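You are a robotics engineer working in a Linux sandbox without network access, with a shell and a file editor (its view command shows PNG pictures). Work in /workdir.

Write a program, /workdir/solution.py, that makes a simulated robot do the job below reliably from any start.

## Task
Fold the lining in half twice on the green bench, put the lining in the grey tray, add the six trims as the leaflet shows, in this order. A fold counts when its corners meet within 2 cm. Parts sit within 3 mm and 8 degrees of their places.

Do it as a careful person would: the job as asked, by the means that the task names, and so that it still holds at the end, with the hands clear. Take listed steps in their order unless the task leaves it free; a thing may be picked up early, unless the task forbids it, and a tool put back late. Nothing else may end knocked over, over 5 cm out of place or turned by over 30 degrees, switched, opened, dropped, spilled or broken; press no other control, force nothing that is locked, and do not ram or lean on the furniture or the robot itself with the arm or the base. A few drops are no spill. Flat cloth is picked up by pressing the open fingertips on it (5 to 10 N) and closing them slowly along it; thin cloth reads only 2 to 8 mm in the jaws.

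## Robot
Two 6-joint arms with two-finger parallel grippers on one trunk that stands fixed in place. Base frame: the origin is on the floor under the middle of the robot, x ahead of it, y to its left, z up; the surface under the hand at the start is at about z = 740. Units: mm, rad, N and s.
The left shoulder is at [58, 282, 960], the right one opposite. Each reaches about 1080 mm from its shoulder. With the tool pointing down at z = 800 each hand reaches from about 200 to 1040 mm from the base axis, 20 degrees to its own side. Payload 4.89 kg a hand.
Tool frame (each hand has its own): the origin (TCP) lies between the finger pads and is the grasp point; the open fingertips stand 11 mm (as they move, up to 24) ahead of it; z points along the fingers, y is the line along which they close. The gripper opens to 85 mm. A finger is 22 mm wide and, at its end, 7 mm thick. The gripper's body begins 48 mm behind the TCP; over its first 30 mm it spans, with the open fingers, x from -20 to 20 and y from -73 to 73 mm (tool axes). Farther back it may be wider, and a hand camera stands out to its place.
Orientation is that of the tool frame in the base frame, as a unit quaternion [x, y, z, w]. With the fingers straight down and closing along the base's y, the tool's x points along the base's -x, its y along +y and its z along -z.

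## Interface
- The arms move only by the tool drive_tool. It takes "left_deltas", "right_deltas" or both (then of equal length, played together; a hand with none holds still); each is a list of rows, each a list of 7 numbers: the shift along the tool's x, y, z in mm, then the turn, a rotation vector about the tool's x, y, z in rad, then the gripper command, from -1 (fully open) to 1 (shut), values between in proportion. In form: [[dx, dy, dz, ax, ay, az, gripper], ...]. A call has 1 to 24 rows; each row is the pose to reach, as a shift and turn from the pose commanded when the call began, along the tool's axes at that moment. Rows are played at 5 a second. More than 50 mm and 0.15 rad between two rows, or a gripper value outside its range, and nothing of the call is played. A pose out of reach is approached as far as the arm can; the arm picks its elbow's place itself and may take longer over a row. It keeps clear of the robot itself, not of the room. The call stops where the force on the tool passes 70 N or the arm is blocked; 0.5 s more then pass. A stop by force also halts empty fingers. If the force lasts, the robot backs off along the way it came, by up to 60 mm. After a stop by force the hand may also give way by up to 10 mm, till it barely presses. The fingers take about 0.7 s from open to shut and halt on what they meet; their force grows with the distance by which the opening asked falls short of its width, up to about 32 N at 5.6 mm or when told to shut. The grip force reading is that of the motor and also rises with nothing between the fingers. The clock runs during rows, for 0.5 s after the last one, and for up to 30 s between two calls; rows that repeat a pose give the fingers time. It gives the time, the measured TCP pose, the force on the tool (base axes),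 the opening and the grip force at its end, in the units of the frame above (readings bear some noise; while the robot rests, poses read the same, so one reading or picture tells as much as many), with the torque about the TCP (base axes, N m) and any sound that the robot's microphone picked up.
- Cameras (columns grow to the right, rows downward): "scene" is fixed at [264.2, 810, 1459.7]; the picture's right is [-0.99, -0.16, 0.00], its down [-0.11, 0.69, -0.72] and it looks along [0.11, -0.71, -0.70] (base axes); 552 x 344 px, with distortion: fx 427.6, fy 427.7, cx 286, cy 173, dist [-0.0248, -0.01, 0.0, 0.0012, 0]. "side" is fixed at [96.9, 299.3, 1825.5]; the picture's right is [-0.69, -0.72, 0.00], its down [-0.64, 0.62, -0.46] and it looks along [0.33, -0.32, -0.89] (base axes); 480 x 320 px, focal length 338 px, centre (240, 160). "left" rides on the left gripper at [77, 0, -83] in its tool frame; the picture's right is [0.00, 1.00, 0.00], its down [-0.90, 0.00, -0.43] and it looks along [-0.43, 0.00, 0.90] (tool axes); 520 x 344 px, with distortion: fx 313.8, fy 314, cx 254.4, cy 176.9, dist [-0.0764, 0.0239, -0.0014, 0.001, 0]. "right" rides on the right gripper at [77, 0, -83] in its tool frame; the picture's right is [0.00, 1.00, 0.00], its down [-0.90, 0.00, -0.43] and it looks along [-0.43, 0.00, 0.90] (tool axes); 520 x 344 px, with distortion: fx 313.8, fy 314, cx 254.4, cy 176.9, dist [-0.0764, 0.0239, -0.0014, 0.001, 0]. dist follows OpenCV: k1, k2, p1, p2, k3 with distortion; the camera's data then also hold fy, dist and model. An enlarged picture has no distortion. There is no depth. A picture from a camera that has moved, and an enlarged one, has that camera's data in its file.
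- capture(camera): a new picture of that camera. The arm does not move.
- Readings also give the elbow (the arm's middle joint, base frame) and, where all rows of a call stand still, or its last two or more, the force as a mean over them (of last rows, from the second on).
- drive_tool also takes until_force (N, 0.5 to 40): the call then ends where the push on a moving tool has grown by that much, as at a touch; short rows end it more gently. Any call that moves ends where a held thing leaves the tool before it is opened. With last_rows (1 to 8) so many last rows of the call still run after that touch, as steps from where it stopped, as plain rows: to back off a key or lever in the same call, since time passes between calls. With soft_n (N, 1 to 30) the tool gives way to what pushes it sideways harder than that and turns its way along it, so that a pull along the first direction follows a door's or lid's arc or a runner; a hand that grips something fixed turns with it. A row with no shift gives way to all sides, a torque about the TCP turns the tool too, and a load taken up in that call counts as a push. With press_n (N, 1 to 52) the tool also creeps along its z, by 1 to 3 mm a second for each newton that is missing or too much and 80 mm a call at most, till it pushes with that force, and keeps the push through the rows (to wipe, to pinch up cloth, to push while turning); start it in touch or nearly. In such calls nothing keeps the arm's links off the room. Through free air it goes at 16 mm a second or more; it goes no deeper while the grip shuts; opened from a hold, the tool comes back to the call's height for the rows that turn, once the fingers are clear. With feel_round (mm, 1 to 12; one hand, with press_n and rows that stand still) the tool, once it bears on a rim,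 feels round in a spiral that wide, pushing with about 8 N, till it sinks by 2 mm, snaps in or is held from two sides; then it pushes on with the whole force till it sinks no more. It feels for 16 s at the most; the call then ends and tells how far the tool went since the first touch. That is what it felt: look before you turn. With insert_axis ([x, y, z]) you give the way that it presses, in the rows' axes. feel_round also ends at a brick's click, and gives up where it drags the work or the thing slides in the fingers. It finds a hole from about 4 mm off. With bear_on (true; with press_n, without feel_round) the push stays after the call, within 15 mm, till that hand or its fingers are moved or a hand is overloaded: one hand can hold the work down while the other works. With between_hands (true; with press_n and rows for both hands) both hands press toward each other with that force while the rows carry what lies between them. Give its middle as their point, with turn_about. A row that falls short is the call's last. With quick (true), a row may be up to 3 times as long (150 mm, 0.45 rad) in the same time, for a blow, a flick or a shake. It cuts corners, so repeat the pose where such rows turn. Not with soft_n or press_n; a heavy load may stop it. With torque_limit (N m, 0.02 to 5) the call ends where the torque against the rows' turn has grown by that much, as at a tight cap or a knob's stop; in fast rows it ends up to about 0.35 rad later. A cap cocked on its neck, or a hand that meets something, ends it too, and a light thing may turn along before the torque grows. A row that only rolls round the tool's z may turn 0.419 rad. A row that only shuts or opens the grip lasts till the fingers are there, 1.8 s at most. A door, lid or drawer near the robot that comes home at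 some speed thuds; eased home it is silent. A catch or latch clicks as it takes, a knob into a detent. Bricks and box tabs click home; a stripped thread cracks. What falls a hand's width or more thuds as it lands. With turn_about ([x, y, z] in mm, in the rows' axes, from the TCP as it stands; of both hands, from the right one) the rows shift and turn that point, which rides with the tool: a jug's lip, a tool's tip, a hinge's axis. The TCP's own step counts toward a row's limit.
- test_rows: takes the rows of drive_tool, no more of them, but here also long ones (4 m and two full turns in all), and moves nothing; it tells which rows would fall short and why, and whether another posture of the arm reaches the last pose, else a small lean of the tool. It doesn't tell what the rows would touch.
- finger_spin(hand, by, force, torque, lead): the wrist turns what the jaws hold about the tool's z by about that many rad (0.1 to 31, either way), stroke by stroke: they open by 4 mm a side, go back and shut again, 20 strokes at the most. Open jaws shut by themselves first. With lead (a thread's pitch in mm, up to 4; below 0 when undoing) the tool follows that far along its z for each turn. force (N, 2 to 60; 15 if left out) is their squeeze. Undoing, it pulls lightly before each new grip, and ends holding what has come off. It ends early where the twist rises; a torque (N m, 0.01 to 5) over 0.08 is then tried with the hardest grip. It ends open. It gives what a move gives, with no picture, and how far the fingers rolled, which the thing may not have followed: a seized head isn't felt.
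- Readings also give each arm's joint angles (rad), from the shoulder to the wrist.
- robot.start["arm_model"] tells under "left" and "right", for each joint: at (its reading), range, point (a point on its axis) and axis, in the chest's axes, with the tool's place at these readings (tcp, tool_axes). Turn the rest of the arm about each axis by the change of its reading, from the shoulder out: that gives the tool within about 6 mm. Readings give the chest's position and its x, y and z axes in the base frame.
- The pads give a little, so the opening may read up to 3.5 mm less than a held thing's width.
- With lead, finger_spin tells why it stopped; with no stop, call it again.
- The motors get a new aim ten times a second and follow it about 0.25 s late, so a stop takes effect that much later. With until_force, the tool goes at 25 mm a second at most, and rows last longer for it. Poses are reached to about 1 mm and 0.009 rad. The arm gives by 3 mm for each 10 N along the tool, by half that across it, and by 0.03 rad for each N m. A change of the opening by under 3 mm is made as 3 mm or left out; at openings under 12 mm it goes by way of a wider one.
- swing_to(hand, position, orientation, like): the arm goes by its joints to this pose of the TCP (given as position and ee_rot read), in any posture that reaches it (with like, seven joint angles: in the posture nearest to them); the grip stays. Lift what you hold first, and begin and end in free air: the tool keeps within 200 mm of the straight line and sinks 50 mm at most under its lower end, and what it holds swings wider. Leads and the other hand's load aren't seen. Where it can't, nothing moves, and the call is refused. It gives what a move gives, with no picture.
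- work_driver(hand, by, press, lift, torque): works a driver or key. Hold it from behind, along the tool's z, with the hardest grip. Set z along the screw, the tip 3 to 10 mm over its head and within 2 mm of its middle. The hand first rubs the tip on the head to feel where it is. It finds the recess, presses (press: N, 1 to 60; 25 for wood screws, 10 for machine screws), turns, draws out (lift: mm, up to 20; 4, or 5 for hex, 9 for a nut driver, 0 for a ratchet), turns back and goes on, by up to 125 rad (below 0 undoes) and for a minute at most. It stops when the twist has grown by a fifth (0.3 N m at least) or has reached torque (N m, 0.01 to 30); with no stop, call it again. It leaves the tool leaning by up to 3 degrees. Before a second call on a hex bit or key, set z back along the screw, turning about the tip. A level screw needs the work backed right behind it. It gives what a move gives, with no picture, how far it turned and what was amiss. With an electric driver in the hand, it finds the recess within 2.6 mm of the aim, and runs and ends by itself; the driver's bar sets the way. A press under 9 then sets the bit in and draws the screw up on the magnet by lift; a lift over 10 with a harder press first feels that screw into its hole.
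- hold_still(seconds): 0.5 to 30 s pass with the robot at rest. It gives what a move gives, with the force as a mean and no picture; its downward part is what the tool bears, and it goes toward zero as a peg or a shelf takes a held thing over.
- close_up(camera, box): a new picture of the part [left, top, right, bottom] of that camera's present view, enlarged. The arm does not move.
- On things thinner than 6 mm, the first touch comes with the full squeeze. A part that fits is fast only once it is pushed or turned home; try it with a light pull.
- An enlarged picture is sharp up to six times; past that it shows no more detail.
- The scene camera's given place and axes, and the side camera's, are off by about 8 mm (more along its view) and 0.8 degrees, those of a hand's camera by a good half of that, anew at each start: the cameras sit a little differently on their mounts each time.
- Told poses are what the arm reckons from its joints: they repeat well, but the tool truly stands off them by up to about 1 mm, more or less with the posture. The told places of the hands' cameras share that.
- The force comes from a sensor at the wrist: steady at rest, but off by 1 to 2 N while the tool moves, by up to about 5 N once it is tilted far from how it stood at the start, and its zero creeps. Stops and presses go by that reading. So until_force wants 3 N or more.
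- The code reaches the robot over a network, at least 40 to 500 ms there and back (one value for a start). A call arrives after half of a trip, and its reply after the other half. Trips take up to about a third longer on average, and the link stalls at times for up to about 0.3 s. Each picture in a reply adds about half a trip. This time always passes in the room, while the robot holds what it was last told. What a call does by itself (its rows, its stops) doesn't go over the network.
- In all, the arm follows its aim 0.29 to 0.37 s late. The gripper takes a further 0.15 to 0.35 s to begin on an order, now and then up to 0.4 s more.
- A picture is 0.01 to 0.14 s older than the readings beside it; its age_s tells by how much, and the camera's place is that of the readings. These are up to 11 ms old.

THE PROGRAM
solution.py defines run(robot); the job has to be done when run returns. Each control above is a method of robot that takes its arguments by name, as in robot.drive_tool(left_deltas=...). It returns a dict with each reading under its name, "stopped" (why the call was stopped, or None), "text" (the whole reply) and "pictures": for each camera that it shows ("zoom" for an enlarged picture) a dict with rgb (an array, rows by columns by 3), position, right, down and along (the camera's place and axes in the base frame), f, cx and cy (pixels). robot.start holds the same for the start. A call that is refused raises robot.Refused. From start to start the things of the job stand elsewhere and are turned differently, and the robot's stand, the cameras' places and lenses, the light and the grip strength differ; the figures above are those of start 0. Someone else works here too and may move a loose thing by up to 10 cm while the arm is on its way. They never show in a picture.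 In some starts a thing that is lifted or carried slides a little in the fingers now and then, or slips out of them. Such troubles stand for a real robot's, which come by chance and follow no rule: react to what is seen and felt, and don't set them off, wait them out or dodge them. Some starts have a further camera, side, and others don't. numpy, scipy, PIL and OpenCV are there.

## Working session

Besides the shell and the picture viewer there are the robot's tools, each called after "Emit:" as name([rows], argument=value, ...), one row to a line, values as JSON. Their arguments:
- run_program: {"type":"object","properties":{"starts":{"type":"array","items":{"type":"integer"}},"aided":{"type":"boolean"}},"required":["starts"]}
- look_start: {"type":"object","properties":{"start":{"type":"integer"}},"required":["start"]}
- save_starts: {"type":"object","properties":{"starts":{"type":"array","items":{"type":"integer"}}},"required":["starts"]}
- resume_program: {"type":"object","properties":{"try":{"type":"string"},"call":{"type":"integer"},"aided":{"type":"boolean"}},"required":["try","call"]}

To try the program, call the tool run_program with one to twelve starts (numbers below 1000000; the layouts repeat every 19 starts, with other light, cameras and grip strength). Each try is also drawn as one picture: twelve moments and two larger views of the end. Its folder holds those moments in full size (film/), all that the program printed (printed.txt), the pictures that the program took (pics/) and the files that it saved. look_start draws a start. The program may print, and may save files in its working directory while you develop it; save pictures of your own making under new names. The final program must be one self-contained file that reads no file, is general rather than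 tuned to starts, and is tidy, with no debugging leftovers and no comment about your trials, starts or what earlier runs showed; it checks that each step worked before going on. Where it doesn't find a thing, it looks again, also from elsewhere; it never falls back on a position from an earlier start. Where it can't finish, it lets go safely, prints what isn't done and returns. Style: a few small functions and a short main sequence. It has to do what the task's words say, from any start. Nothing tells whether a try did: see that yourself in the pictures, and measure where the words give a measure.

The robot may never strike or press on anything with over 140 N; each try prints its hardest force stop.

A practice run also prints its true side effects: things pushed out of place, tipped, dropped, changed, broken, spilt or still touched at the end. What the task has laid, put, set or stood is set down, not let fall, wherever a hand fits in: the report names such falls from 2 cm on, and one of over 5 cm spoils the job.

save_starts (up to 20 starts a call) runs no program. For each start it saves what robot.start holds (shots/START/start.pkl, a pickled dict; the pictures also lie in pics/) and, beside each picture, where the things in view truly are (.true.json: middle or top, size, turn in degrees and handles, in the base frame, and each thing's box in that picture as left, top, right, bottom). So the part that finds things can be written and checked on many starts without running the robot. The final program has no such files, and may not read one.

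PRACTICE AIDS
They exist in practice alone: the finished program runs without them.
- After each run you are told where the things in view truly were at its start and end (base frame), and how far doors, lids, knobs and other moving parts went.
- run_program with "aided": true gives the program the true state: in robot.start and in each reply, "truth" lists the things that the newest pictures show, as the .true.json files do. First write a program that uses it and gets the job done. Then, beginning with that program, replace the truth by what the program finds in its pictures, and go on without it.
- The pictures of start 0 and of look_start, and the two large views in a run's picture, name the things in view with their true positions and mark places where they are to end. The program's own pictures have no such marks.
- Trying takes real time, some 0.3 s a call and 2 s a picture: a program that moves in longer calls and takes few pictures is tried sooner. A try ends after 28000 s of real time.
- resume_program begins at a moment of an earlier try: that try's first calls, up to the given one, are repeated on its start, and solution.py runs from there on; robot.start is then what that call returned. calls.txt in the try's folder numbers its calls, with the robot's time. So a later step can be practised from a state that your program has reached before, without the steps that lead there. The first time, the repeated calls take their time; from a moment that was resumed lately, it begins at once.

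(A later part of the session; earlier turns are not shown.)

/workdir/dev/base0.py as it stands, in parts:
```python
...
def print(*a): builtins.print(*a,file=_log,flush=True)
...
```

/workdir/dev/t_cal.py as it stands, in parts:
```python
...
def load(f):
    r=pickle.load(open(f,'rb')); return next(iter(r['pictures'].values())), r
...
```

View /workdir/tmp/a.png

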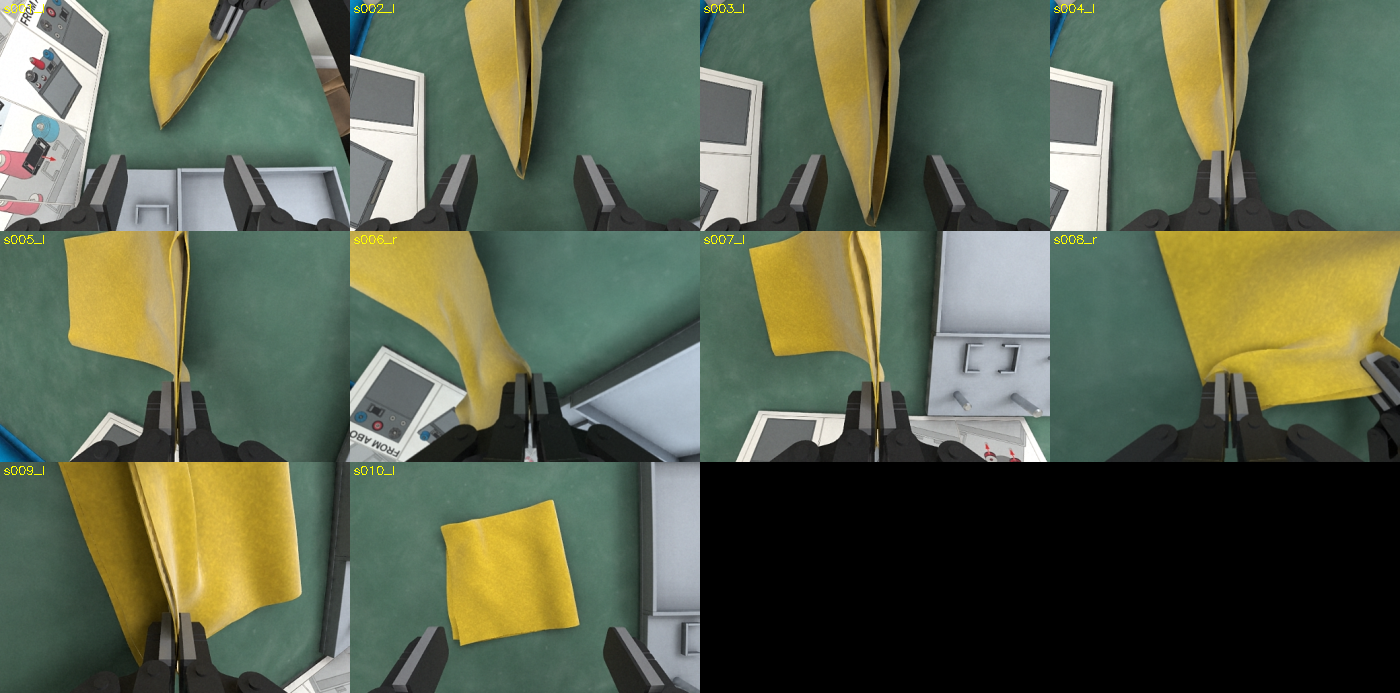

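```bash
cd /workdir
cat dev/p2_clothsee.py; sed -n 76,203p dev/p3_spread.py
```

```text
# ---------------------------------------------------------------- seeing the lining

SIDE = 300.             # of the square lining
MAP_ORIGIN, MAP_SIZE = np.array([100., -950.]), np.array([800., 1400.])


def hsv(rgb, blur=1.):
    return np.moveaxis(cv2.cvtColor(cv2.GaussianBlur(rgb, (0, 0), blur), cv2.COLOR_RGB2HSV).astype(float), -1, 0)


def largest(mask):
    labels, count = ndimage.label(mask)
    return labels == 1 + np.argmax(np.bincount(labels.ravel())[1:]) if count else mask


def is_lining(rgb):
    hue, saturation, value = hsv(rgb)
    return (hue > 17) & (hue < 36) & (saturation > 140) & (value > 35)


def warmth(rgb):
    return (rgb[..., 0] - rgb[..., 2]) / (rgb[..., 0] + rgb[..., 2] + 5)


def is_bench(rgb):
    hue, saturation, value = hsv(rgb)
    return (hue > 45) & (hue < 100) & (saturation > 35) & (value > 15)


class Lining:
    """The lining's outline and corners, from a picture taken above it."""

    def __init__(self, view, z=BENCH + 2):
        self.view, self.plan = view, view.plan(MAP_ORIGIN, MAP_SIZE, z)
        core = largest(ndimage.binary_opening(is_lining(self.plan), iterations=2))
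        self.area, self.whole = 0., False
        if core.sum() < 4000:
            return
        soft = cv2.GaussianBlur(self.plan.astype(np.float32), (0, 0), 1.)
        near = ndimage.distance_transform_edt(~core)
        rim = 0.4 * np.median(soft[core], 0) + 0.6 * np.median(soft[(near > 5) & (near < 12)], 0)
        self.mask = ndimage.binary_fill_holes(largest((warmth(soft) > warmth(rim)) & (near < 15)))
        outline = max(cv2.findContours(self.mask.astype(np.uint8), cv2.RETR_EXTERNAL, cv2.CHAIN_APPROX_NONE)[0], key=len)
        outline = ndimage.gaussian_filter1d(outline[:, 0, ::-1] + MAP_ORIGIN, 1.5, axis=0, mode='wrap')
        run = np.r_[0, np.cumsum(np.linalg.norm(np.diff(outline, axis=0), axis=1))]
        self.outline = np.stack([np.interp(np.arange(run[-1]), run, c) for c in outline.T], -1)
        self.area = float(self.mask.sum())
        self.centre = np.array(ndimage.center_of_mass(self.mask)) + MAP_ORIGIN
        self.shade = np.log(soft[..., :2].sum(-1) + 1)
        self.whole = np.mean(self.plan[(near > 4) & (near < 8)].max(1) == 0) < 0.002

    def corners(self):
        """The outline's tips, the likeliest true corner first."""
        ahead, behind = (np.roll(self.outline, k, 0) - self.outline for k in (-16, 16))
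        angle = np.degrees(np.arctan2(ahead[:, 0] * behind[:, 1] - ahead[:, 1] * behind[:, 0],
                                      np.sum(ahead * behind, 1))) % 360
        tips = np.flatnonzero((angle == ndimage.minimum_filter1d(angle, 31, mode='wrap')) & (angle < 140))
        return sorted((Corner(self, i) for i in tips), key=lambda corner: corner.doubt)


class Corner:
    """A tip of the outline: its place, its two edges, and how unlike a flat corner it is."""

    def __init__(self, lining, index):
        outline, self.index = lining.outline, index
        arms = [outline[(index + way * np.arange(5, 45)) % len(outline)] for way in (1, -1)]
        self.edges = [unit(arm[15:25].mean(0) - arm[:10].mean(0)) for arm in arms]
        self.place = outline[index]
        self.angle = np.degrees(np.arccos(np.clip(self.edges[0] @ self.edges[1], -1, 1)))
        normals = [np.array([-edge[1], edge[0]]) for edge in self.edges]
        self.bend = max(np.abs((arm - arm[:25].mean(0)) @ n).max() for arm, n in zip(arms, normals))
        self.blunt = max(abs((self.place - arm[:25].mean(0)) @ n) for arm, n in zip(arms, normals))
        u, v = np.meshgrid(np.arange(6, 40, 2.), np.arange(6, 40, 2.))
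        inside = self.place + u.reshape(-1, 1) * self.edges[0] + v.reshape(-1, 1) * self.edges[1]
        self.uneven = np.std(ndimage.map_coordinates(lining.shade, (inside - MAP_ORIGIN).T, order=1, mode='nearest'))
        self.doubt = np.linalg.norm([(self.angle - 88) / 15, self.bend / 5, self.blunt / 3, self.uneven / 0.04])
def find_lining(rig, guess):
    """Looks from above until the whole lining is in the middle of the picture."""
    for hand in HANDS:
        if rig.place(hand)[2] < TRAVEL - 5:
            rig.go(hand, at(rig.place(hand), TRAVEL))
    if rig.place('left')[1] < 250:
        park(rig, 'left')
    elsewhere = [np.array(xy, float) for xy in ([450, -450], [450, -100], [600, -600], [450, 150])]
    for _ in range(8):
        lining = Lining(rig.look_at('right', at(guess + [70, 0], BENCH), 520))
        if lining.area and lining.whole and np.linalg.norm(lining.centre - guess) < 60:
            return lining
        if not lining.area and not elsewhere:
            break
        guess = lining.centre if lining.area else elsewhere.pop(0)
    raise Failed('the lining was not found')


def pinch(rig, grasps, opening=PINCH):
    """Presses the open fingertips on the cloth and closes them; grasps are (xy, axes) by hand."""
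    rig.opening.update({hand: opening for hand in grasps})
    rig.follow({hand: [(at(xy, 900), axes), (at(xy, BENCH + 28), axes)] for hand, (xy, axes) in grasps.items()})
    rig.grip(grasps, *[opening] * 5, press_n=7)
    rig.grip(grasps, *np.linspace(opening, 0, 10), 0, 0, 0, press_n=7)
    rig.grip(grasps, 0, 0)
    return all(rig.gap(hand) > 0.8 for hand in grasps)


def let_go(rig, hands, opening=50.):
    rig.grip(hands, *np.linspace(5, opening, 6), opening, opening)
    rig.follow({hand: [(rig.place(hand) + [0, 0, 80], None)] for hand in hands}, step=25)


def corner_grasp(corner, towards, inset=-4.):
    """One finger just off the corner, the other on the edge that runs best `towards`."""
    along, other = sorted(corner.edges, key=lambda edge: -edge @ towards)
    inward = unit(other - (other @ along) * along)
    return corner.place + along * (PINCH / 2 + inset) + inward * 13, tool(half_turn(heading(along) - 90))


def drag(rig, corner, goal, inset):
    """The right hand draws a corner along the bench."""
    xy, axes = corner_grasp(corner, np.array([0., 1.]) * np.sign(sum(corner.edges)[1]), inset)
    if pinch(rig, {'right': (xy, axes)}):
        end = xy + goal - corner.place
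        rig.follow({'right': [(at(xy, BENCH + 45), None), (at(end, BENCH + 45), None), (at(end, BENCH + 28), None)]},
                   step=25)
    let_go(rig, ['right'])


def outward_goal(bench, corner):
    """A place to draw a corner to: away from the heap, as far as there is room."""
    away = heading(-sum(corner.edges))
    best, best_worth = corner.place, 0
    for turn in range(-80, 81, 10):
        for length in range(60, 210, 20):
            way = corner.place + np.outer(np.arange(40, length + 1, 20), bearing(away + turn))
            if bench.room(way).min() < 60 or not reaches('right', way[-1]):
                break
            worth = length * np.cos(np.radians(turn) * 0.7)
            if worth > best_worth and bench.room(way[-1])[0] > 85:
                best, best_worth = way[-1], worth
    return best


def neighbours(lining, corners):
    """Pairs (cost, left, right) of corners that seem to be the ends of one edge, the best first."""
    pairs = []
    for a in corners:
        for b in corners:
            across = a.place - b.place
            run = abs(a.index - b.index)
            run = min(run, len(lining.outline) - run)
            if across[1] > 0 and 215 < np.linalg.norm(across) < SIDE + 35 and run < SIDE + 75:
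                cost = a.doubt + b.doubt + abs(np.linalg.norm(across) - SIDE) / 40 + abs(heading(across) - 90) / 60
                pairs.append((cost, a, b))
    return sorted(pairs, key=lambda pair: pair[0])


def lay_out(rig, bench, left, right, inset):
    """Takes two corners, lets the lining hang taut between them and lays it on the site."""
    across = unit(left.place - right.place)
    grasps = {'left': corner_grasp(left, -across, inset), 'right': corner_grasp(right, across, inset)}
    rig.follow({hand: [(at(xy, TRAVEL), axes)] for hand, (xy, axes) in grasps.items()})
    if not pinch(rig, grasps):
        return let_go(rig, HANDS)
    width = min(np.linalg.norm(grasps['left'][0] - grasps['right'][0]), SIDE - 80)
    start, high = bench.site - [SIDE / 2 - 20, 0], BENCH + SIDE + 50
    sides = {'left': np.array([0., 1.]), 'right': np.array([0., -1.])}
    rig.follow({hand: [(at(grasps[hand][0], 900), None), (at(start + [60, 0] + sides[hand] * width / 2, high), tool())]
                for hand in HANDS}, step=30)
    rig.follow({hand: [(at(start + [60, 0] + sides[hand] * (SIDE / 2 + 10), high), None)] for hand in HANDS},
               step=5, until_force=3)
    width = rig.place('left')[1] - rig.place('right')[1] - 10
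    end = bench.site + [SIDE / 2 - 18, 0]
    way = [(start - [20, 0], high), (start, high - 45), (end - [50, 0], BENCH + 60), (end, BENCH + 30)]
    for part in (way[:1], way[1:]):
        rig.wait(1.5)
        rig.follow({hand: [(at(xy + sides[hand] * width / 2, z), None) for xy, z in part] for hand in HANDS}, step=20)
    let_go(rig, HANDS)


def is_flat(lining):
    (_, _), size, _ = cv2.minAreaRect(lining.outline.astype(np.float32))
    return min(size) > 0.96 * SIDE and lining.area > 0.955 * size[0] * size[1] and \
        sum(corner.doubt < 2.5 for corner in lining.corners()) == 4


def spread_lining(rig, bench):
    """Draws out corners and lays the lining down by two of them until it lies flat on the site."""
    guess = np.array([400., -500.])
    for attempt in range(7):
        lining = find_lining(rig, guess)
        guess, inset = lining.centre, (-4., 2., -8.)[attempt % 3]
        if is_flat(lining) and np.linalg.norm(lining.centre - bench.site) < 35:
            return lining
        corners = [c for c in lining.corners() if bench.room(c.place)[0] > 15]
        pairs = [pair for pair in neighbours(lining, corners) if pair[0] < 7 and reaches('right', pair[2].place)]
        if pairs and reaches('left', pairs[0][1].place) and abs(heading(pairs[0][1].place - pairs[0][2].place) - 90) < 55:
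            lay_out(rig, bench, *pairs[0][1:], inset)
            guess = bench.site
        elif pairs and reaches('right', pairs[0][1].place):
            drag(rig, pairs[0][1], bench.site + [80, 110], inset)
            guess = bench.site - [0, 30]
        else:
            corner = next(c for c in corners if reaches('right', c.place))
            drag(rig, corner, outward_goal(bench, corner), inset)
    raise Failed('the lining could not be spread')
```

View /workdir/runs/049_start152/s010_l.png

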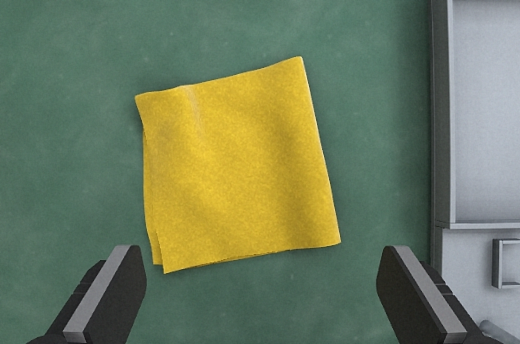

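```bash
cd /workdir; ls runs | grep -E '^00[4-9]|^01[0-2]' | tr '\n' ' '; echo; cat dev/t_corn.py; cat dev/e4.py dev/e5.py; python3 - <<'EOF'
import json,glob,numpy as np
for s in range(19):
    t=json.load(open(glob.glob(f'/workdir/shots/{s}/pics/*scene*.true.json')[0]))['things']
    l=[x for x in t if x['name']=='lining']; tr=[x for x in t if x['name']=='grey tray' and 'centre' in x][0]
    print(s,tr['centre'][:2], l and ([[int(a) for a in c] for c in l[0]['own_corners']],l[0]['lies_open'],l[0]['top_z']))
EOF
```

```text
004_start0 004_start2 004_start4 004_start7 005_start0 005_start2 005_start4 005_start7 006_start12 006_start15 006_start17 006_start2 006_start4 006_start6 006_start8 007_start1 007_start3 007_start6 008_start6 009_start0 009_start12 009_start2 009_start7 010_start0 010_start114 010_start133 010_start19 010_start38 010_start57 010_start76 010_start95 011_start0 011_start19 011_start38 011_start57 011_start76 011_start95 012_start0 012_start19 012_start38 012_start57 012_start76 012_start95 
import glob,pickle,sys
exec(open('dev/p1_core.py').read()+open('dev/p2_clothsee.py').read())
ims=[]
for f in sorted(glob.glob('runs/00[56]*/s0[45]_top.pkl')+glob.glob('runs/006*/s02_top.pkl'))[:20]:
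    r=pickle.load(open(f,'rb')); v=View(r['pictures']['right']); L=Lining(v)
    own=np.array([t for t in r['truth'] if t['name']=='lining'][0]['own_corners'])
    im=L.plan[:,:,::-1].copy(); P=lambda p:tuple(int(x) for x in (p[:2]-MAP_ORIGIN)[::-1])
    for p in L.outline[::3]: im[P(p)[::-1]]=(255,255,255)
    for o in own: cv2.circle(im,P(o),5,(255,0,255) if o[2]<743 else (255,0,0),1)
    for c in L.corners():
        for e in c.edges: cv2.line(im,P(c.place),P(c.place+20*e),(0,0,255),1)
        cv2.putText(im,f'{c.doubt:.1f}',P(c.place+[-6,4]),0,.5,(255,255,255))
    a,b=(L.centre-MAP_ORIGIN).astype(int); im=np.pad(im,((200,200),(200,200),(0,0)))[a+10:a+390,b-20:b+420]
    ims.append(cv2.resize(im,(312,270),interpolation=cv2.INTER_AREA))
while len(ims)%5: ims.append(ims[0]*0)
cv2.imwrite('tmp/a.png',np.vstack([np.hstack(ims[i:i+5]) for i in range(0,len(ims),5)]))
print(tool(0,0).round(2), tool(0,-25.5)@CAMERA_AXIS)
def view(b, h, name, T, dist, yaw=0, lean=0, zoom=None):
    R = rz(yaw) @ ry(25.5 - lean) @ DOWN
    cam = np.array(T, float) - dist * (R @ [-0.4305, 0, 0.9026])
    b.go(h, cam - R @ [77, 0, -83], R, -1, step=49, astep=0.148)
    b.r.hold_still(seconds=0.5)
    b.shot(h, name)
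    if zoom: b.shot(h, name + 'z', zoom)
def run(robot):
    b = Bot(robot)
    b.path(left=[(b.pose('left')[0] * [1, 1, 0] + [0, 0, 1100],), ([450, 420, 1100],)], right=[(b.pose('right')[0] * [1, 1, 0] + [0, 0, 1100],), ([450, -400, 1100],)])
    view(b, 'right', 'Rtop', [450, -400, 740], 540)
    view(b, 'right', 'Rtop2', [450, -100, 740], 540)
    T = [630, -40, 800]
    for i, (yaw, lean) in enumerate([(0, 10), (60, 30), (0, 45), (-60, 30)]):
        view(b, 'right', f'Rc{i}', T, 450, yaw, lean)
    view(b, 'right', 'Rtop3', [450, -450, 740], 480)
    for i, (yaw, lean) in enumerate([(0, 10), (60, 30), (0, 45), (-60, 30)]):
        view(b, 'left', f'Lc{i}', T, 450, yaw, lean)
    view(b, 'left', 'Ltop', [480, 200, 740], 540)
    tr = [t for t in b.truth if t['name'] == 'grey tray' and 'centre' in t][0]['centre']
    x, y = tr[:2]
    view(b, 'left', 'Ltray', [x + 40, y, 746], 380)
    view(b, 'left', 'Lpeg0', [x + 100, y, 746], 260, 0, 20)
    view(b, 'left', 'Lpeg1', [x + 100, y, 746], 260, -60, 25)
    view(b, 'left', 'Lboard', [x + 30, y + 250, 746], 450, -90, 0)
    for i, dx in enumerate([-110, 0, 120]):
        view(b, 'left', f'Lb{i}', [x + dx + 20, y + 240, 746], 280, 0, 0)
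def run(robot):
    rig = Rig(robot)
    rig.follow({'left': [([450, 420, 1100], tool())], 'right': [([450, -420, 1100], tool())]})
    out = open('log.txt', 'w')
    def test(hand, p, R):
        o, F = rig.place(hand), rig.axes(hand)
        rows = [[*map(float, F.T @ (np.array(q) - o)), *map(float, Rotation.from_matrix(F.T @ R).as_rotvec()), 0.] for q in ([450, o[1], 1000], p)]
        try: return robot.test_rows(**{hand + '_deltas': rows})
        except robot.Refused as e: return {'text': 'REF ' + str(e)}
    print(test('right', [240, -420, 765], tool()), file=out)
    print(test('right', [440, -420, 765], tool()), file=out)
    for hand, y in (('right', -420), ('left', 392)):
        for yaw, lean in [(0, 0), (90, 0), (-90, 0), (170, 0), (0, -20), (0, 20)]:
            for x in (240, 260, 280, 300, 330, 360):
                print(hand, yaw, lean, x, test(hand, [x, y, 765], tool(yaw, lean))['text'][:150].replace('\n', ' '), file=out)
    for x in (200, 230, 260):
        print('high', x, test('right', [x, -420, 1090], tool())['text'][:150], file=out)
    for p in ([400, -380, 765], [400, -420, 765], [200, -100, 1100], [550, -330, 765]):
        print('left', p, test('left', p, tool())['text'][:150], file=out)
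    out.close()
0 [420.0, 170.0] ([[380, -401, 741], [317, -346, 741], [361, -203, 741], [522, -417, 741]], 0.38, 790.0)
1 [470.0, 120.0] ([[492, -449, 741], [447, -378, 741], [543, -260, 741], [618, -510, 741]], 0.39, 789.0)
2 [420.0, 170.0] ([[394, -480, 741], [342, -437, 755], [368, -394, 745], [524, -515, 741]], 0.27, 813.0)
3 [520.0, 70.0] ([[510, -512, 741], [435, -485, 744], [473, -320, 741], [630, -528, 741]], 0.36, 799.0)
4 [420.0, 170.0] ([[320, -468, 741], [298, -389, 747], [323, -369, 760], [451, -514, 741]], 0.27, 806.0)
5 [420.0, 170.0] ([[418, -397, 741], [369, -333, 741], [444, -219, 741], [556, -455, 741]], 0.38, 786.0)
6 [420.0, 70.0] ([[429, -572, 741], [367, -522, 742], [404, -438, 749], [570, -592, 741]], 0.33, 793.0)
7 [420.0, 70.0] ([[320, -564, 741], [282, -499, 750], [344, -476, 791], [409, -661, 741]], 0.29, 800.0)
8 [470.0, 120.0] ([[397, -546, 741], [368, -474, 748], [443, -446, 747], [493, -634, 741]], 0.32, 800.0)
9 [420.0, 220.0] ([[360, -418, 741], [299, -371, 745], [355, -286, 741], [481, -476, 741]], 0.32, 796.0)
10 [470.0, 120.0] ([[447, -431, 741], [411, -368, 745], [550, -257, 741], [549, -514, 741]], 0.37, 795.0)
11 [420.0, 170.0] ([[344, -440, 741], [321, -399, 762], [378, -278, 741], [446, -497, 742]], 0.33, 799.0)
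12 [470.0, 120.0] ([[404, -528, 741], [350, -473, 741], [394, -463, 773], [513, -596, 741]], 0.28, 799.0)
13 [420.0, 170.0] ([[422, -498, 741], [353, -455, 741], [413, -302, 741], [549, -519, 741]], 0.37, 793.0)
14 [420.0, 170.0] ([[403, -411, 740], [352, -354, 741], [453, -216, 741], [525, -474, 741]], 0.38, 793.0)
15 [470.0, 120.0] ([[443, -518, 741], [434, -497, 758], [440, -371, 741], [587, -550, 741]], 0.31, 800.0)
16 [470.0, 120.0] ([[457, -459, 741], [389, -440, 767], [439, -271, 741], [591, -467, 741]], 0.36, 791.0)
17 [420.0, 170.0] ([[445, -404, 741], [433, -383, 754], [452, -308, 743], [557, -458, 741]], 0.26, 802.0)
18 [470.0, 120.0] ([[419, -426, 741], [384, -369, 742], [472, -260, 741], [524, -518, 741]], 0.36, 797.0)
```

```bash
cd /workdir; python3 dev/t_corn.py; cat dev/e7.py | head -90; cat runs/009_start12/log.txt | cut -c1-260
```

```text
[[-1.  0.  0.]
 [ 0.  1.  0.]
 [-0.  0. -1.]] [-1.63510666e-05  0.00000000e+00 -1.00000850e+00]
TABLE = [dict(mode=m, opening=o, inset=i) for m in ('along', 'across') for o in (55., 42.) for i in (-4., 4.)]
class Grasp:
    def __init__(s, hand, corner, towards, v, side=13.):
        along, other = sorted(corner.edges, key=lambda e: -e @ towards)
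        s.along = along
        if v['mode'] == 'across': along, other = other, along
        inward = unit(other - (other @ along) * along)
        s.close = along
        s.xy = corner.place + along * (v['opening'] / 2 + v['inset']) + inward * side
        s.held = s.xy + along * v['opening'] / 2
        s.yaw = half_turn(heading(along) - 90)
        s.axes = lean_out(hand, at(s.xy, 765), s.yaw)
def pinch2(rig, grasps, opening):
    rig.opening.update({hand: opening for hand in grasps})
    rig.follow({hand: [(at(g.xy, 900), g.axes), (at(g.xy, BENCH + 28), g.axes)] for hand, g in grasps.items()})
    rig.grip(grasps, *[opening] * 5, press_n=7)
    ops = [*np.linspace(opening, 0, 12)[1:], 0, 0, 0]
    lag = [opening] + ops[:-1]
    rig.drive({h: [[*(g.axes.T @ at(g.close, 0)) * (opening - l) / 2, 0, 0, 0, o] for o, l in zip(ops, lag)] for h, g in grasps.items()}, press_n=7)
    rig.grip(grasps, 0, 0)
    return all(rig.gap(hand) > 0.8 for hand in grasps)
def release(rig, hands, v):
    rig.grip(hands, *np.linspace(5, 60, 6), 60, 60)
    rig.follow({hand: [(rig.place(hand) + [0, 0, 80], None)] for hand in hands}, step=25)
def lay2(rig, site, left, right, v):
    across = unit(left.place - right.place)
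    G = {'left': Grasp('left', left, -across, v), 'right': Grasp('right', right, across, v)}
    rig.follow({hand: [(at(g.xy, TRAVEL), g.axes)] for hand, g in G.items()})
    if not pinch2(rig, G, v['opening']):
        return release(rig, HANDS, v)
    sides = {'left': np.array([0., 1.]), 'right': np.array([0., -1.])}
    yaw = {h: G[h].yaw + (heading(-sides[h]) - heading(G[h].along) + 180) % 360 - 180 for h in HANDS}
    log('yaws', yaw, {h: G[h].yaw for h in HANDS})
    width = min(np.linalg.norm(G['left'].held - G['right'].held), SIDE - 110)
    drop = 13 if v['mode'] == 'along' else v['opening'] + v['inset']
    high = BENCH + 24 + SIDE - drop + 25
    x0 = site[0] - 200
    P = lambda h, x, z, w: (at([x, site[1]] + sides[h] * w / 2, z), lean_out(h, at([x, site[1]] + sides[h] * w / 2, z), yaw[h]))
    rig.follow({h: [(at(G[h].held, 900), None), P(h, x0 + 90, high, width)] for h in HANDS}, step=30)
    rig.follow({h: [(P(h, x0 + 90, high, SIDE + 10)[0], None)] for h in HANDS}, step=5, until_force=3)
    width = rig.place('left')[1] - rig.place('right')[1] - 4
    log('width', width, st(rig))
    xe = site[0] + SIDE / 2 - drop
    rig.follow({h: [P(h, x0 + 10, high, width)] for h in HANDS}, step=15)
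    rig.wait(1.5)
    rig.follow({h: [P(h, x0 + 20, high - 25, width), P(h, xe - 70, BENCH + 55, width), P(h, xe, BENCH + 32, width)] for h in HANDS}, step=15)
    log('laid', st(rig))
    rig.look('right'); tlog('held')
    release(rig, HANDS, v)
def nearest(lining, xy):
    return min(lining.corners(), key=lambda c: np.linalg.norm(c.place - xy[:2]))
def fold1(rig, L, v):
    c = tcorners(); near = sorted(c, key=lambda p: p[0])
    far = sorted(near[2:], key=lambda p: -p[1]); near = sorted(near[:2], key=lambda p: -p[1])
    left, right = nearest(L, near[0]), nearest(L, near[1])
    across = unit(left.place - right.place)
    G = {'left': Grasp('left', left, -across, v), 'right': Grasp('right', right, across, v)}
    rig.follow({hand: [(at(g.xy, TRAVEL), g.axes)] for hand, g in G.items()})
    if not pinch2(rig, G, v['opening']):
        return release(rig, HANDS, v)
    rig.look('right'); tlog('pinched')
    a, b = (near[0] + near[1])[:2] / 2, (far[0] + far[1])[:2] / 2
    n = unit(b - a); m = (a + b) / 2
    paths = {}
    for h in HANDS:
        s = G[h].held; e = s - 2 * ((s - m) @ n) * n; r = np.linalg.norm(e - s) / 2
        paths[h] = []
        for t in np.linspace(0, np.pi, 13)[1:]:
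            p = at((s + e) / 2 - n * r * np.cos(t), BENCH + 26 + 8 * t / np.pi + 0.8 * r * np.sin(t))
            paths[h].append((p, lean_out(h, p, G[h].yaw)))
    rig.follow(paths, step=20)
    log('folded', st(rig))
    rig.look('right'); tlog('held')
    release(rig, HANDS, v)
trace('find_lining', state=('pinch2', 'release'))
def run(robot):
    v = variant(TABLE, 'e7')
    rig = Rig(robot)
    bench = survey(rig); keep(rig, bench)
    site = np.array([415., -164.])
    L = find_lining(rig, np.array([420., -340.]))
    for k in range(2):
        c = tcorners()
        lay2(rig, site, nearest(L, c[2]), nearest(L, c[3]), v)
        L = find_lining(rig, site); tlog('LAID')
    fold1(rig, L, v)
    L = find_lining(rig, site + [50, 0]); tlog('FOLD1')
    c = tcorners(); log('ERR', (c[1] - c[2])[:2], (c[0] - c[3])[:2])
    !call 3 hold_still [('seconds', 0.5)] stopped=None ['left_mean force: [0.13, 2.02, -1.32]', 'right_mean force: [0.15, 0.0, -0.9]']
    !call 6 hold_still [('seconds', 0.5)] stopped=None ['left_mean force: [0.05, 1.55, -0.69]', 'right_mean force: [0.17, -0.07, -0.74]']
    !call 9 hold_still [('seconds', 0.5)] stopped=None ['left_mean force: [0.03, -0.46, -0.08]', 'right_mean force: [0.14, -0.19, -0.6]']
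    !call 12 hold_still [('seconds', 0.5)] stopped=None ['left_mean force: [0.22, -1.63, 0.81]', 'right_mean force: [0.14, 0.0, -0.48]']
    !call 15 hold_still [('seconds', 0.5)] stopped=None ['left_mean force: [-0.2, -0.03, 0.17]', 'right_mean force: [-0.15, -0.16, -0.12]']
    !call 18 hold_still [('seconds', 0.5)] stopped=None ['left_mean force: [0.27, -0.15, -0.08]', 'right_mean force: [0.17, 0.06, -0.35]']
    !call 22 hold_still [('seconds', 0.5)] stopped=None ['left_mean force: [0.08, 0.1, -0.02]', 'right_mean force: [0.25, -0.86, -1.36]']
    !call 25 hold_still [('seconds', 0.5)] stopped=None ['left_mean force: [0.05, -0.03, 0.09]', 'right_mean force: [0.12, -0.08, -0.8]']
    !call 28 hold_still [('seconds', 0.5)] stopped=None ['left_mean force: [0.19, -0.06, 0.14]', 'right_mean force: [0.48, -0.48, -0.07]']
    !call 31 hold_still [('seconds', 0.5)] stopped=None ['left_mean force: [0.19, -0.08, 0.14]', 'right_mean force: [-0.26, 0.64, 0.8]']
    !call 34 hold_still [('seconds', 0.5)] stopped=None ['left_mean force: [-0.05, 0.08, 0.3]', 'right_mean force: [-0.41, 0.13, 0.11]']
    !call 37 hold_still [('seconds', 0.5)] stopped=None ['left_mean force: [0.07, -0.01, 0.21]', 'right_mean force: [0.19, 0.12, -0.48]']
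    !call 40 hold_still [('seconds', 0.5)] stopped=None ['left_mean force: [-0.09, -0.09, 0.09]', 'right_mean force: [-0.22, -0.12, -1.44]']
    !call 43 hold_still [('seconds', 0.5)] stopped=None ['left_mean force: [0.18, 0.09, 0.2]', 'right_mean force: [0.52, -0.29, -0.97]']
[0-44 s14 t72 r44] survey   ->  
[ 453.4 -210.2] {'left': array([ 4.4,  4. ,  2.5, -0.5,  0.5, -0.2]), 'right': array([ 1. ,  3.6,  0.9, -0.3,  0.2,  0.6])}
    !call 46 hold_still [('seconds', 0.5)] stopped=None ['left_mean force: [0.13, 0.06, 0.23]', 'right_mean force: [0.27, -0.29, -1.22]']
[44-47 s15 t75 r46] find_lining  [ 400. -500.]  -> L area 0.31 c[ 445.7 -509.5] ['C[ 423.8 -403.3] d1.0', 'C[ 511.2 -595.5] d1.0', 'C[ 412.5 -592.4] d2.8', 'C[ 351.3 -474. ] d4.0'] TRUE [[404, -528, 741], [350, -473, 741], [394, -463, 773], [513, -596, 741]] o
    !call 49 drive_tool [('press_n', 7)] stopped=None ['left_mean force: [-0.07, -0.04, 0.12]', 'right_mean force: [-0.22, 0.07, 4.23]']
    !call 50 drive_tool [('press_n', 7)] stopped=None ['left_mean force: [0.0, -0.16, 0.03]', 'right_mean force: [-0.46, -0.26, 8.06]']
    !call 51 drive_tool [] stopped=None ['left_mean force: [-0.07, -0.09, -0.03]', 'right_mean force: [-1.2, 0.98, 8.7]']
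[47-51 s15 t89 r72] pinch  {'right': '([ 422.  -430.1] )'}  -> True l[ 448.5  380.6 1080. ] F[ 0.1 -0.1  0. ] g85.1/0.1 r[ 423.3 -430.9  766.6] F[-0.2  0.9  1. ] g2.0/34.6
    !call 53 drive_tool [] stopped=None ['left_mean force: [-0.26, -0.08, -0.11]', 'right_mean force: [-0.21, -0.07, 0.34]']
[52-54 s15 t97 r91] let_go  (right)  ->  l[ 448.7  380.4 1079.9] F[-0.1 -0.4 -0.4] g85.1/0.0 r[ 370.6 -237.1  846.5] F[ 0.2 -0.1 -0.5] g50.1/0.1
[47-54 s15 t97 r91] drag  C[ 423.8 -403.3] d1.0 [ 373.7 -209.7] -4.0  ->  
    !call 57 hold_still [('seconds', 0.5)] stopped=None ['left_mean force: [-0.01, -0.08, -0.26]', 'right_mean force: [0.27, -0.38, -1.27]']
    !call 60 hold_still [('seconds', 0.5)] stopped=None ['left_mean force: [0.26, -0.26, -0.06]', 'right_mean force: [0.62, -0.27, -1.41]']
[54-61 s17 t107 r99] find_lining  [ 445.7 -509.5]  -> L area 0.46 c[ 400.3 -378.7] ['C[ 533.3 -409.3] d1.0', 'C[ 271.1 -434.3] d1.8', 'C[ 450.6 -462. ] d3.1', 'C[ 521.2 -324. ] d4.0'] TRUE [[398, -464, 741], [271, -434, 741], [337, -273, 743], [536, -409, 741]
    !call 63 drive_tool [('press_n', 7)] stopped=None ['left_mean force: [-0.1, -0.03, -0.14]', 'right_mean force: [-0.78, 0.05, 4.04]']
    !call 64 drive_tool [('press_n', 7)] stopped=None ['left_mean force: [-0.11, -0.02, -0.14]', 'right_mean force: [-0.72, 0.34, 7.73]']
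    !call 65 drive_tool [] stopped=None ['left_mean force: [-0.1, 0.0, -0.13]', 'right_mean force: [-1.02, 0.2, 7.89]']
[61-65 s17 t124 r128] pinch  {'right': '([ 515.2 -382.6] )'}  -> True l[ 448.4  380.6 1080. ] F[-0.2  0.   0. ] g85.1/0.0 r[ 514.  -382.8  765.1] F[-5.3  1.  23.7] g2.0/14.4
    !call 67 drive_tool [] stopped=None ['left_mean force: [0.06, -0.19, -0.17]', 'right_mean force: [0.1, -0.26, -0.12]']
[66-68 s17 t133 r141] let_go  (right)  ->  l[ 448.7  380.4 1079.9] F[ 0.  -0.2  0. ] g85.1/0.0 r[ 681.2 -494.2  845.5] F[-0.3  0.  -0.6] g50.1/0.0
[61-68 s17 t133 r141] drag  C[ 533.3 -409.3] d1.0 [ 699.2 -521.1] 2.0  ->  
    !call 71 hold_still [('seconds', 0.5)] stopped=None ['left_mean force: [-0.01, -0.23, 0.05]', 'right_mean force: [0.35, 0.25, -1.3]']
    !call 74 hold_still [('seconds', 0.5)] stopped=None ['left_mean force: [-0.05, -0.16, 0.05]', 'right_mean force: [0.62, -0.35, -1.38]']
[68-75 s19 t143 r148] find_lining  [ 400.3 -378.7]  -> L area 0.87 c[ 510.8 -422.9] ['C[ 587.3 -244.7] d1.0', 'C[ 311.5 -378.3] d1.1', 'C[ 376.7 -548.1] d1.2', 'C[ 693.  -524.6] d3.4'] TRUE [[405, -482, 741], [311, -377, 741], [591, -241, 741], [697, -523, 742
    !call 78 drive_tool [('press_n', 7)] stopped=None ['left_mean force: [-0.13, -0.21, 3.12]', 'right_mean force: [-0.56, 0.37, 4.25]']
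    !call 79 drive_tool [('press_n', 7)] stopped=None ['left_mean force: [2.84, -7.03, 7.32]', 'right_mean force: [-2.01, 6.71, 7.64]']
    !call 80 drive_tool [] stopped=None ['left_mean force: [3.86, -8.67, 6.49]', 'right_mean force: [-2.39, 8.11, 5.56]']
[76-80 s19 t163 r179] pinch  {'left': '([ 582.3 -267.6] )', 'right': '([ 680.7 -504.6] )'}  -> True l[ 583.5 -270.6  764.4] F[ 3.7 -8.6  6.2] g2.0/30.3 r[ 679.7 -503.1  765.2] F[-2.2  8.   5.2] g7.6/6.1
    !call 82 drive_tool [('until_force', 3)] stopped=stopped in row 5 (right hand): the force on the tool changed by as much as was asked; the commanded pose now lies on the row's line, as far along as the tool got ["stopped in row 5 (right hand): the force on
    !call 83 hold_still [('seconds', 1.5)] stopped=None ['left_mean force: [-0.28, -2.47, -0.2]', 'right_mean force: [0.48, 2.54, -0.2]']
    !call 85 hold_still [('seconds', 1.5)] stopped=None ['left_mean force: [0.2, -0.21, -0.07]', 'right_mean force: [0.21, 0.57, -0.72]']
    !call 87 drive_tool [] stopped=None ['left_mean force: [-0.51, 0.18, 0.17]', 'right_mean force: [-0.57, 0.42, 0.1]']
[86-88 s19 t189 r231] let_go  (left right)  ->  l[584.8 -95.4 849.8] F[-0.4 -0.3 -0.1] g50.1/0.0 r[ 585.6 -326.9  849.8] F[ 0.2  0.  -0.2] g49.6/0.1
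[75-88 s19 t189 r231] lay_out   C[ 587.3 -244.7] d1.0 C[ 693.  -524.6] d3.4 -8.0  ->  
    !call 93 hold_still [('seconds', 0.5)] stopped=None ['left_mean force: [-0.28, -0.12, -0.24]', 'right_mean force: [0.15, -0.07, -1.34]']
[88-94 s20 t201 r239] find_lining  [ 453.4 -210.2]  -> L area 0.95 c[ 442.4 -210.3] ['C[308.7 -62.8] d1.1', 'C[ 299.9 -365.9] d2.8', 'C[603.1 -85.8] d3.0', 'C[ 573.7 -356.6] d5.1'] TRUE [[313, -356, 741], [307, -59, 741], [604, -79, 741], [576, -357, 741]] ope
    !call 96 drive_tool [('press_n', 7)] stopped=None ['left_mean force: [-0.12, -0.36, 0.02]', 'right_mean force: [-0.12, -0.04, 3.9]']
    !call 97 drive_tool [('press_n', 7)] stopped=None ['left_mean force: [-0.13, -0.26, -0.06]', 'right_mean force: [-1.02, -0.98, 9.17]']
    !call 98 drive_tool [] stopped=None ['left_mean force: [-0.17, -0.18, -0.19]', 'right_mean force: [-0.85, -0.24, 4.86]']
[94-98 s20 t212 r254] pinch  {'right': '([317.8 -88. ] )'}  -> True l[ 451.4  380.2 1079.2] F[-0.1 -0.4 -0.3] g50.1/0.0 r[318.1 -86.8 765.3] F[0.2 1.1 0.7] g11.2/35.1
    !call 100 drive_tool [] stopped=None ['left_mean force: [-0.03, -0.24, -0.11]', 'right_mean force: [-0.13, -0.04, 0.92]']
[99-101 s20 t220 r273] let_go  (right)  ->  l[ 451.8  380.2 1079.1] F[ 0.  -0.1  0. ] g50.1/0.1 r[ 542.7 -125.9  846.5] F[ 0.3 -0.3 -0.2] g50.7/0.0
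[94-101 s20 t220 r273] drag  C[308.7 -62.8] d1.1 [ 533.4 -100.2] -4.0  ->  
    !call 104 hold_still [('seconds', 0.5)] stopped=None ['left_mean force: [-0.19, -0.08, 0.12]', 'right_mean force: [-0.03, -0.03, -1.17]']
[101-105 s21 t225 r277] find_lining  [ 453.4 -240.2]  -> L area 0.63 c[ 497.1 -224.4] ['C[ 312.4 -231.3] d1.0', 'C[627.5 -88.8] d1.2', 'C[511.1 -87.1] d4.0', 'C[ 561.2 -367.6] d5.0'] TRUE [[311, -231, 741], [540, -114, 755], [629, -83, 741], [562, -368, 741]] 
    !call 108 drive_tool [('press_n', 7)] stopped=None ['left_mean force: [-0.99, 0.39, 4.16]', 'right_mean force: [-0.31, 0.44, 3.92]']
    !call 109 drive_tool [('press_n', 7)] stopped=None ['left_mean force: [-0.53, -1.27, 7.54]', 'right_mean force: [-0.57, 1.29, 7.72]']
    !call 110 drive_tool [] stopped=None ['left_mean force: [-1.08, -4.54, 7.18]', 'right_mean force: [0.34, 4.78, 7.02]']
[106-110 s21 t244 r314] pinch  {'left': '([ 609.1 -115.2] )', 'right': '([ 581.7 -342.7] )'}  -> True l[ 608.5 -116.4  764.9] F[-1.2 -4.3  7.5] g2.5/29.1 r[ 582.6 -342.   765.3] F[0.9 4.6 5.5] g1.7/31.3
    !call 112 drive_tool [('until_force', 3)] stopped=stopped in row 2 (left hand): the force on the tool changed by as much as was asked; the commanded pose now lies on the row's line, as far along as the tool got ["stopped in row 2 (left hand): the force on 
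    !call 113 hold_still [('seconds', 1.5)] stopped=None ['left_mean force: [-0.96, -5.1, -0.02]', 'right_mean force: [0.68, 5.59, 0.04]']
    !call 115 hold_still [('seconds', 1.5)] stopped=None ['left_mean force: [-0.29, -1.48, -0.01]', 'right_mean force: [0.84, 1.81, 0.13]']
    !call 117 drive_tool [] stopped=None ['left_mean force: [-0.44, -0.17, -0.26]', 'right_mean force: [0.08, 0.77, -0.3]']
[116-118 s21 t269 r365] let_go  (left right)  ->  l[ 585.1 -105.6  850. ] F[-0.1  0.  -0.7] g50.4/0.1 r[ 585.6 -314.3  850.1] F[-0.1  0.  -0.4] g50.4/0.0
[105-118 s21 t269 r365] lay_out   C[627.5 -88.8] d1.2 C[ 561.2 -367.6] d5.0 2.0  ->  
    !call 123 hold_still [('seconds', 0.5)] stopped=None ['left_mean force: [-0.4, 0.02, 0.08]', 'right_mean force: [0.03, -0.03, -1.49]']
[118-124 s22 t279 r373] find_lining  [ 453.4 -210.2]  -> L area 0.93 c[ 446.3 -217.2] ['C[ 292.  -352.4] d1.1', 'C[ 597.3 -345.1] d2.1', 'C[605.2 -99.2] d3.7', 'C[336.4 -56.5] d3.8'] TRUE [[291, -352, 741], [354, -66, 741], [600, -87, 741], [600, -345, 741]] o
    !call 126 drive_tool [('press_n', 7)] stopped=None ['left_mean force: [-0.4, -0.02, 0.23]', 'right_mean force: [-0.54, 0.05, 4.14]']
    !call 127 drive_tool [('press_n', 7)] stopped=None ['left_mean force: [-0.39, -0.09, 0.18]', 'right_mean force: [0.1, 1.08, 7.92]']
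    !call 128 drive_tool [] stopped=None ['left_mean force: [-0.42, -0.11, 0.19]', 'right_mean force: [1.21, -0.58, 6.9]']
[124-128 s22 t292 r393] pinch  {'right': '([ 581.1 -328.1] )'}  -> True l[ 448.   379.7 1080.1] F[-0.4 -0.2  0.3] g50.4/0.0 r[ 581.1 -328.   765.2] F[ 1.  -0.4  6.6] g2.0/34.5
    !call 130 drive_tool [] stopped=None ['left_mean force: [-0.1, 0.14, 0.02]', 'right_mean force: [0.46, 0.21, 0.89]']
[129-131 s22 t300 r407] let_go  (right)  ->  l[ 448.1  379.6 1080.1] F[-0.3  0.1 -0.1] g50.4/0.1 r[ 734.5 -455.3  845. ] F[ 0.   0.6 -0.6] g50.1/0.0
[124-131 s22 t300 r407] drag  C[ 597.3 -345.1] d2.1 [ 750.9 -473.2] -8.0  ->  
    !call 134 hold_still [('seconds', 0.5)] stopped=None ['left_mean force: [-0.17, -0.09, -0.05]', 'right_mean force: [0.69, -0.06, -1.78]']
    !call 137 hold_still [('seconds', 0.5)] stopped=None ['left_mean force: [-0.4, 0.07, 0.04]', 'right_mean force: [-0.15, 0.04, -1.43]']
[131-138 s24 t310 r414] find_lining  [ 446.3 -217.2]  -> L area 0.92 c[ 569.5 -367.3] ['C[ 448.1 -524.6] d1.0', 'C[ 432.2 -213.1] d1.5', 'C[ 639.8 -205.2] d1.9', 'C[ 752.9 -460.2] d6.0'] TRUE [[448, -524, 741], [431, -210, 741], [628, -228, 741], [743, -472, 7
    !call 141 drive_tool [('press_n', 7)] stopped=None ['left_mean force: [-0.81, 0.01, 3.51]', 'right_mean force: [-0.14, 0.39, 3.28]']
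    !call 142 drive_tool [('press_n', 7)] stopped=None ['left_mean force: [-0.56, -1.47, 7.62]', 'right_mean force: [-1.17, 1.36, 7.82]']
    !call 143 drive_tool [] stopped=None ['left_mean force: [-0.79, -0.25, 7.53]', 'right_mean force: [-0.97, 0.99, 5.81]']
[139-143 s24 t331 r441] pinch  {'left': '([ 447.7 -235.1] )', 'right': '([ 457.8 -499.6] )'}  -> False l[ 446.6 -237.6  764.6] F[-0.5 -0.4  7.4] g11.2/34.7 r[ 458.  -500.2  764.8] F[-5.2  3.2 24. ] g0.0/20.6
    !call 144 drive_tool [] stopped=None ['left_mean force: [-0.56, 0.14, 0.35]', 'right_mean force: [-0.41, 0.49, 3.62]']
[143-145 s24 t338 r451] let_go  (left right)  ->  l[ 446.4 -236.3  840.9] F[-0.6  0.  -0.2] g49.6/0.0 r[ 458.1 -500.4  844. ] F[ 0.2  0.7 -0.8] g50.1/0.1
[138-145 s24 t338 r451] lay_out   C[ 432.2 -213.1] d1.5 C[ 448.1 -524.6] d1.0 -4.0  ->  
```

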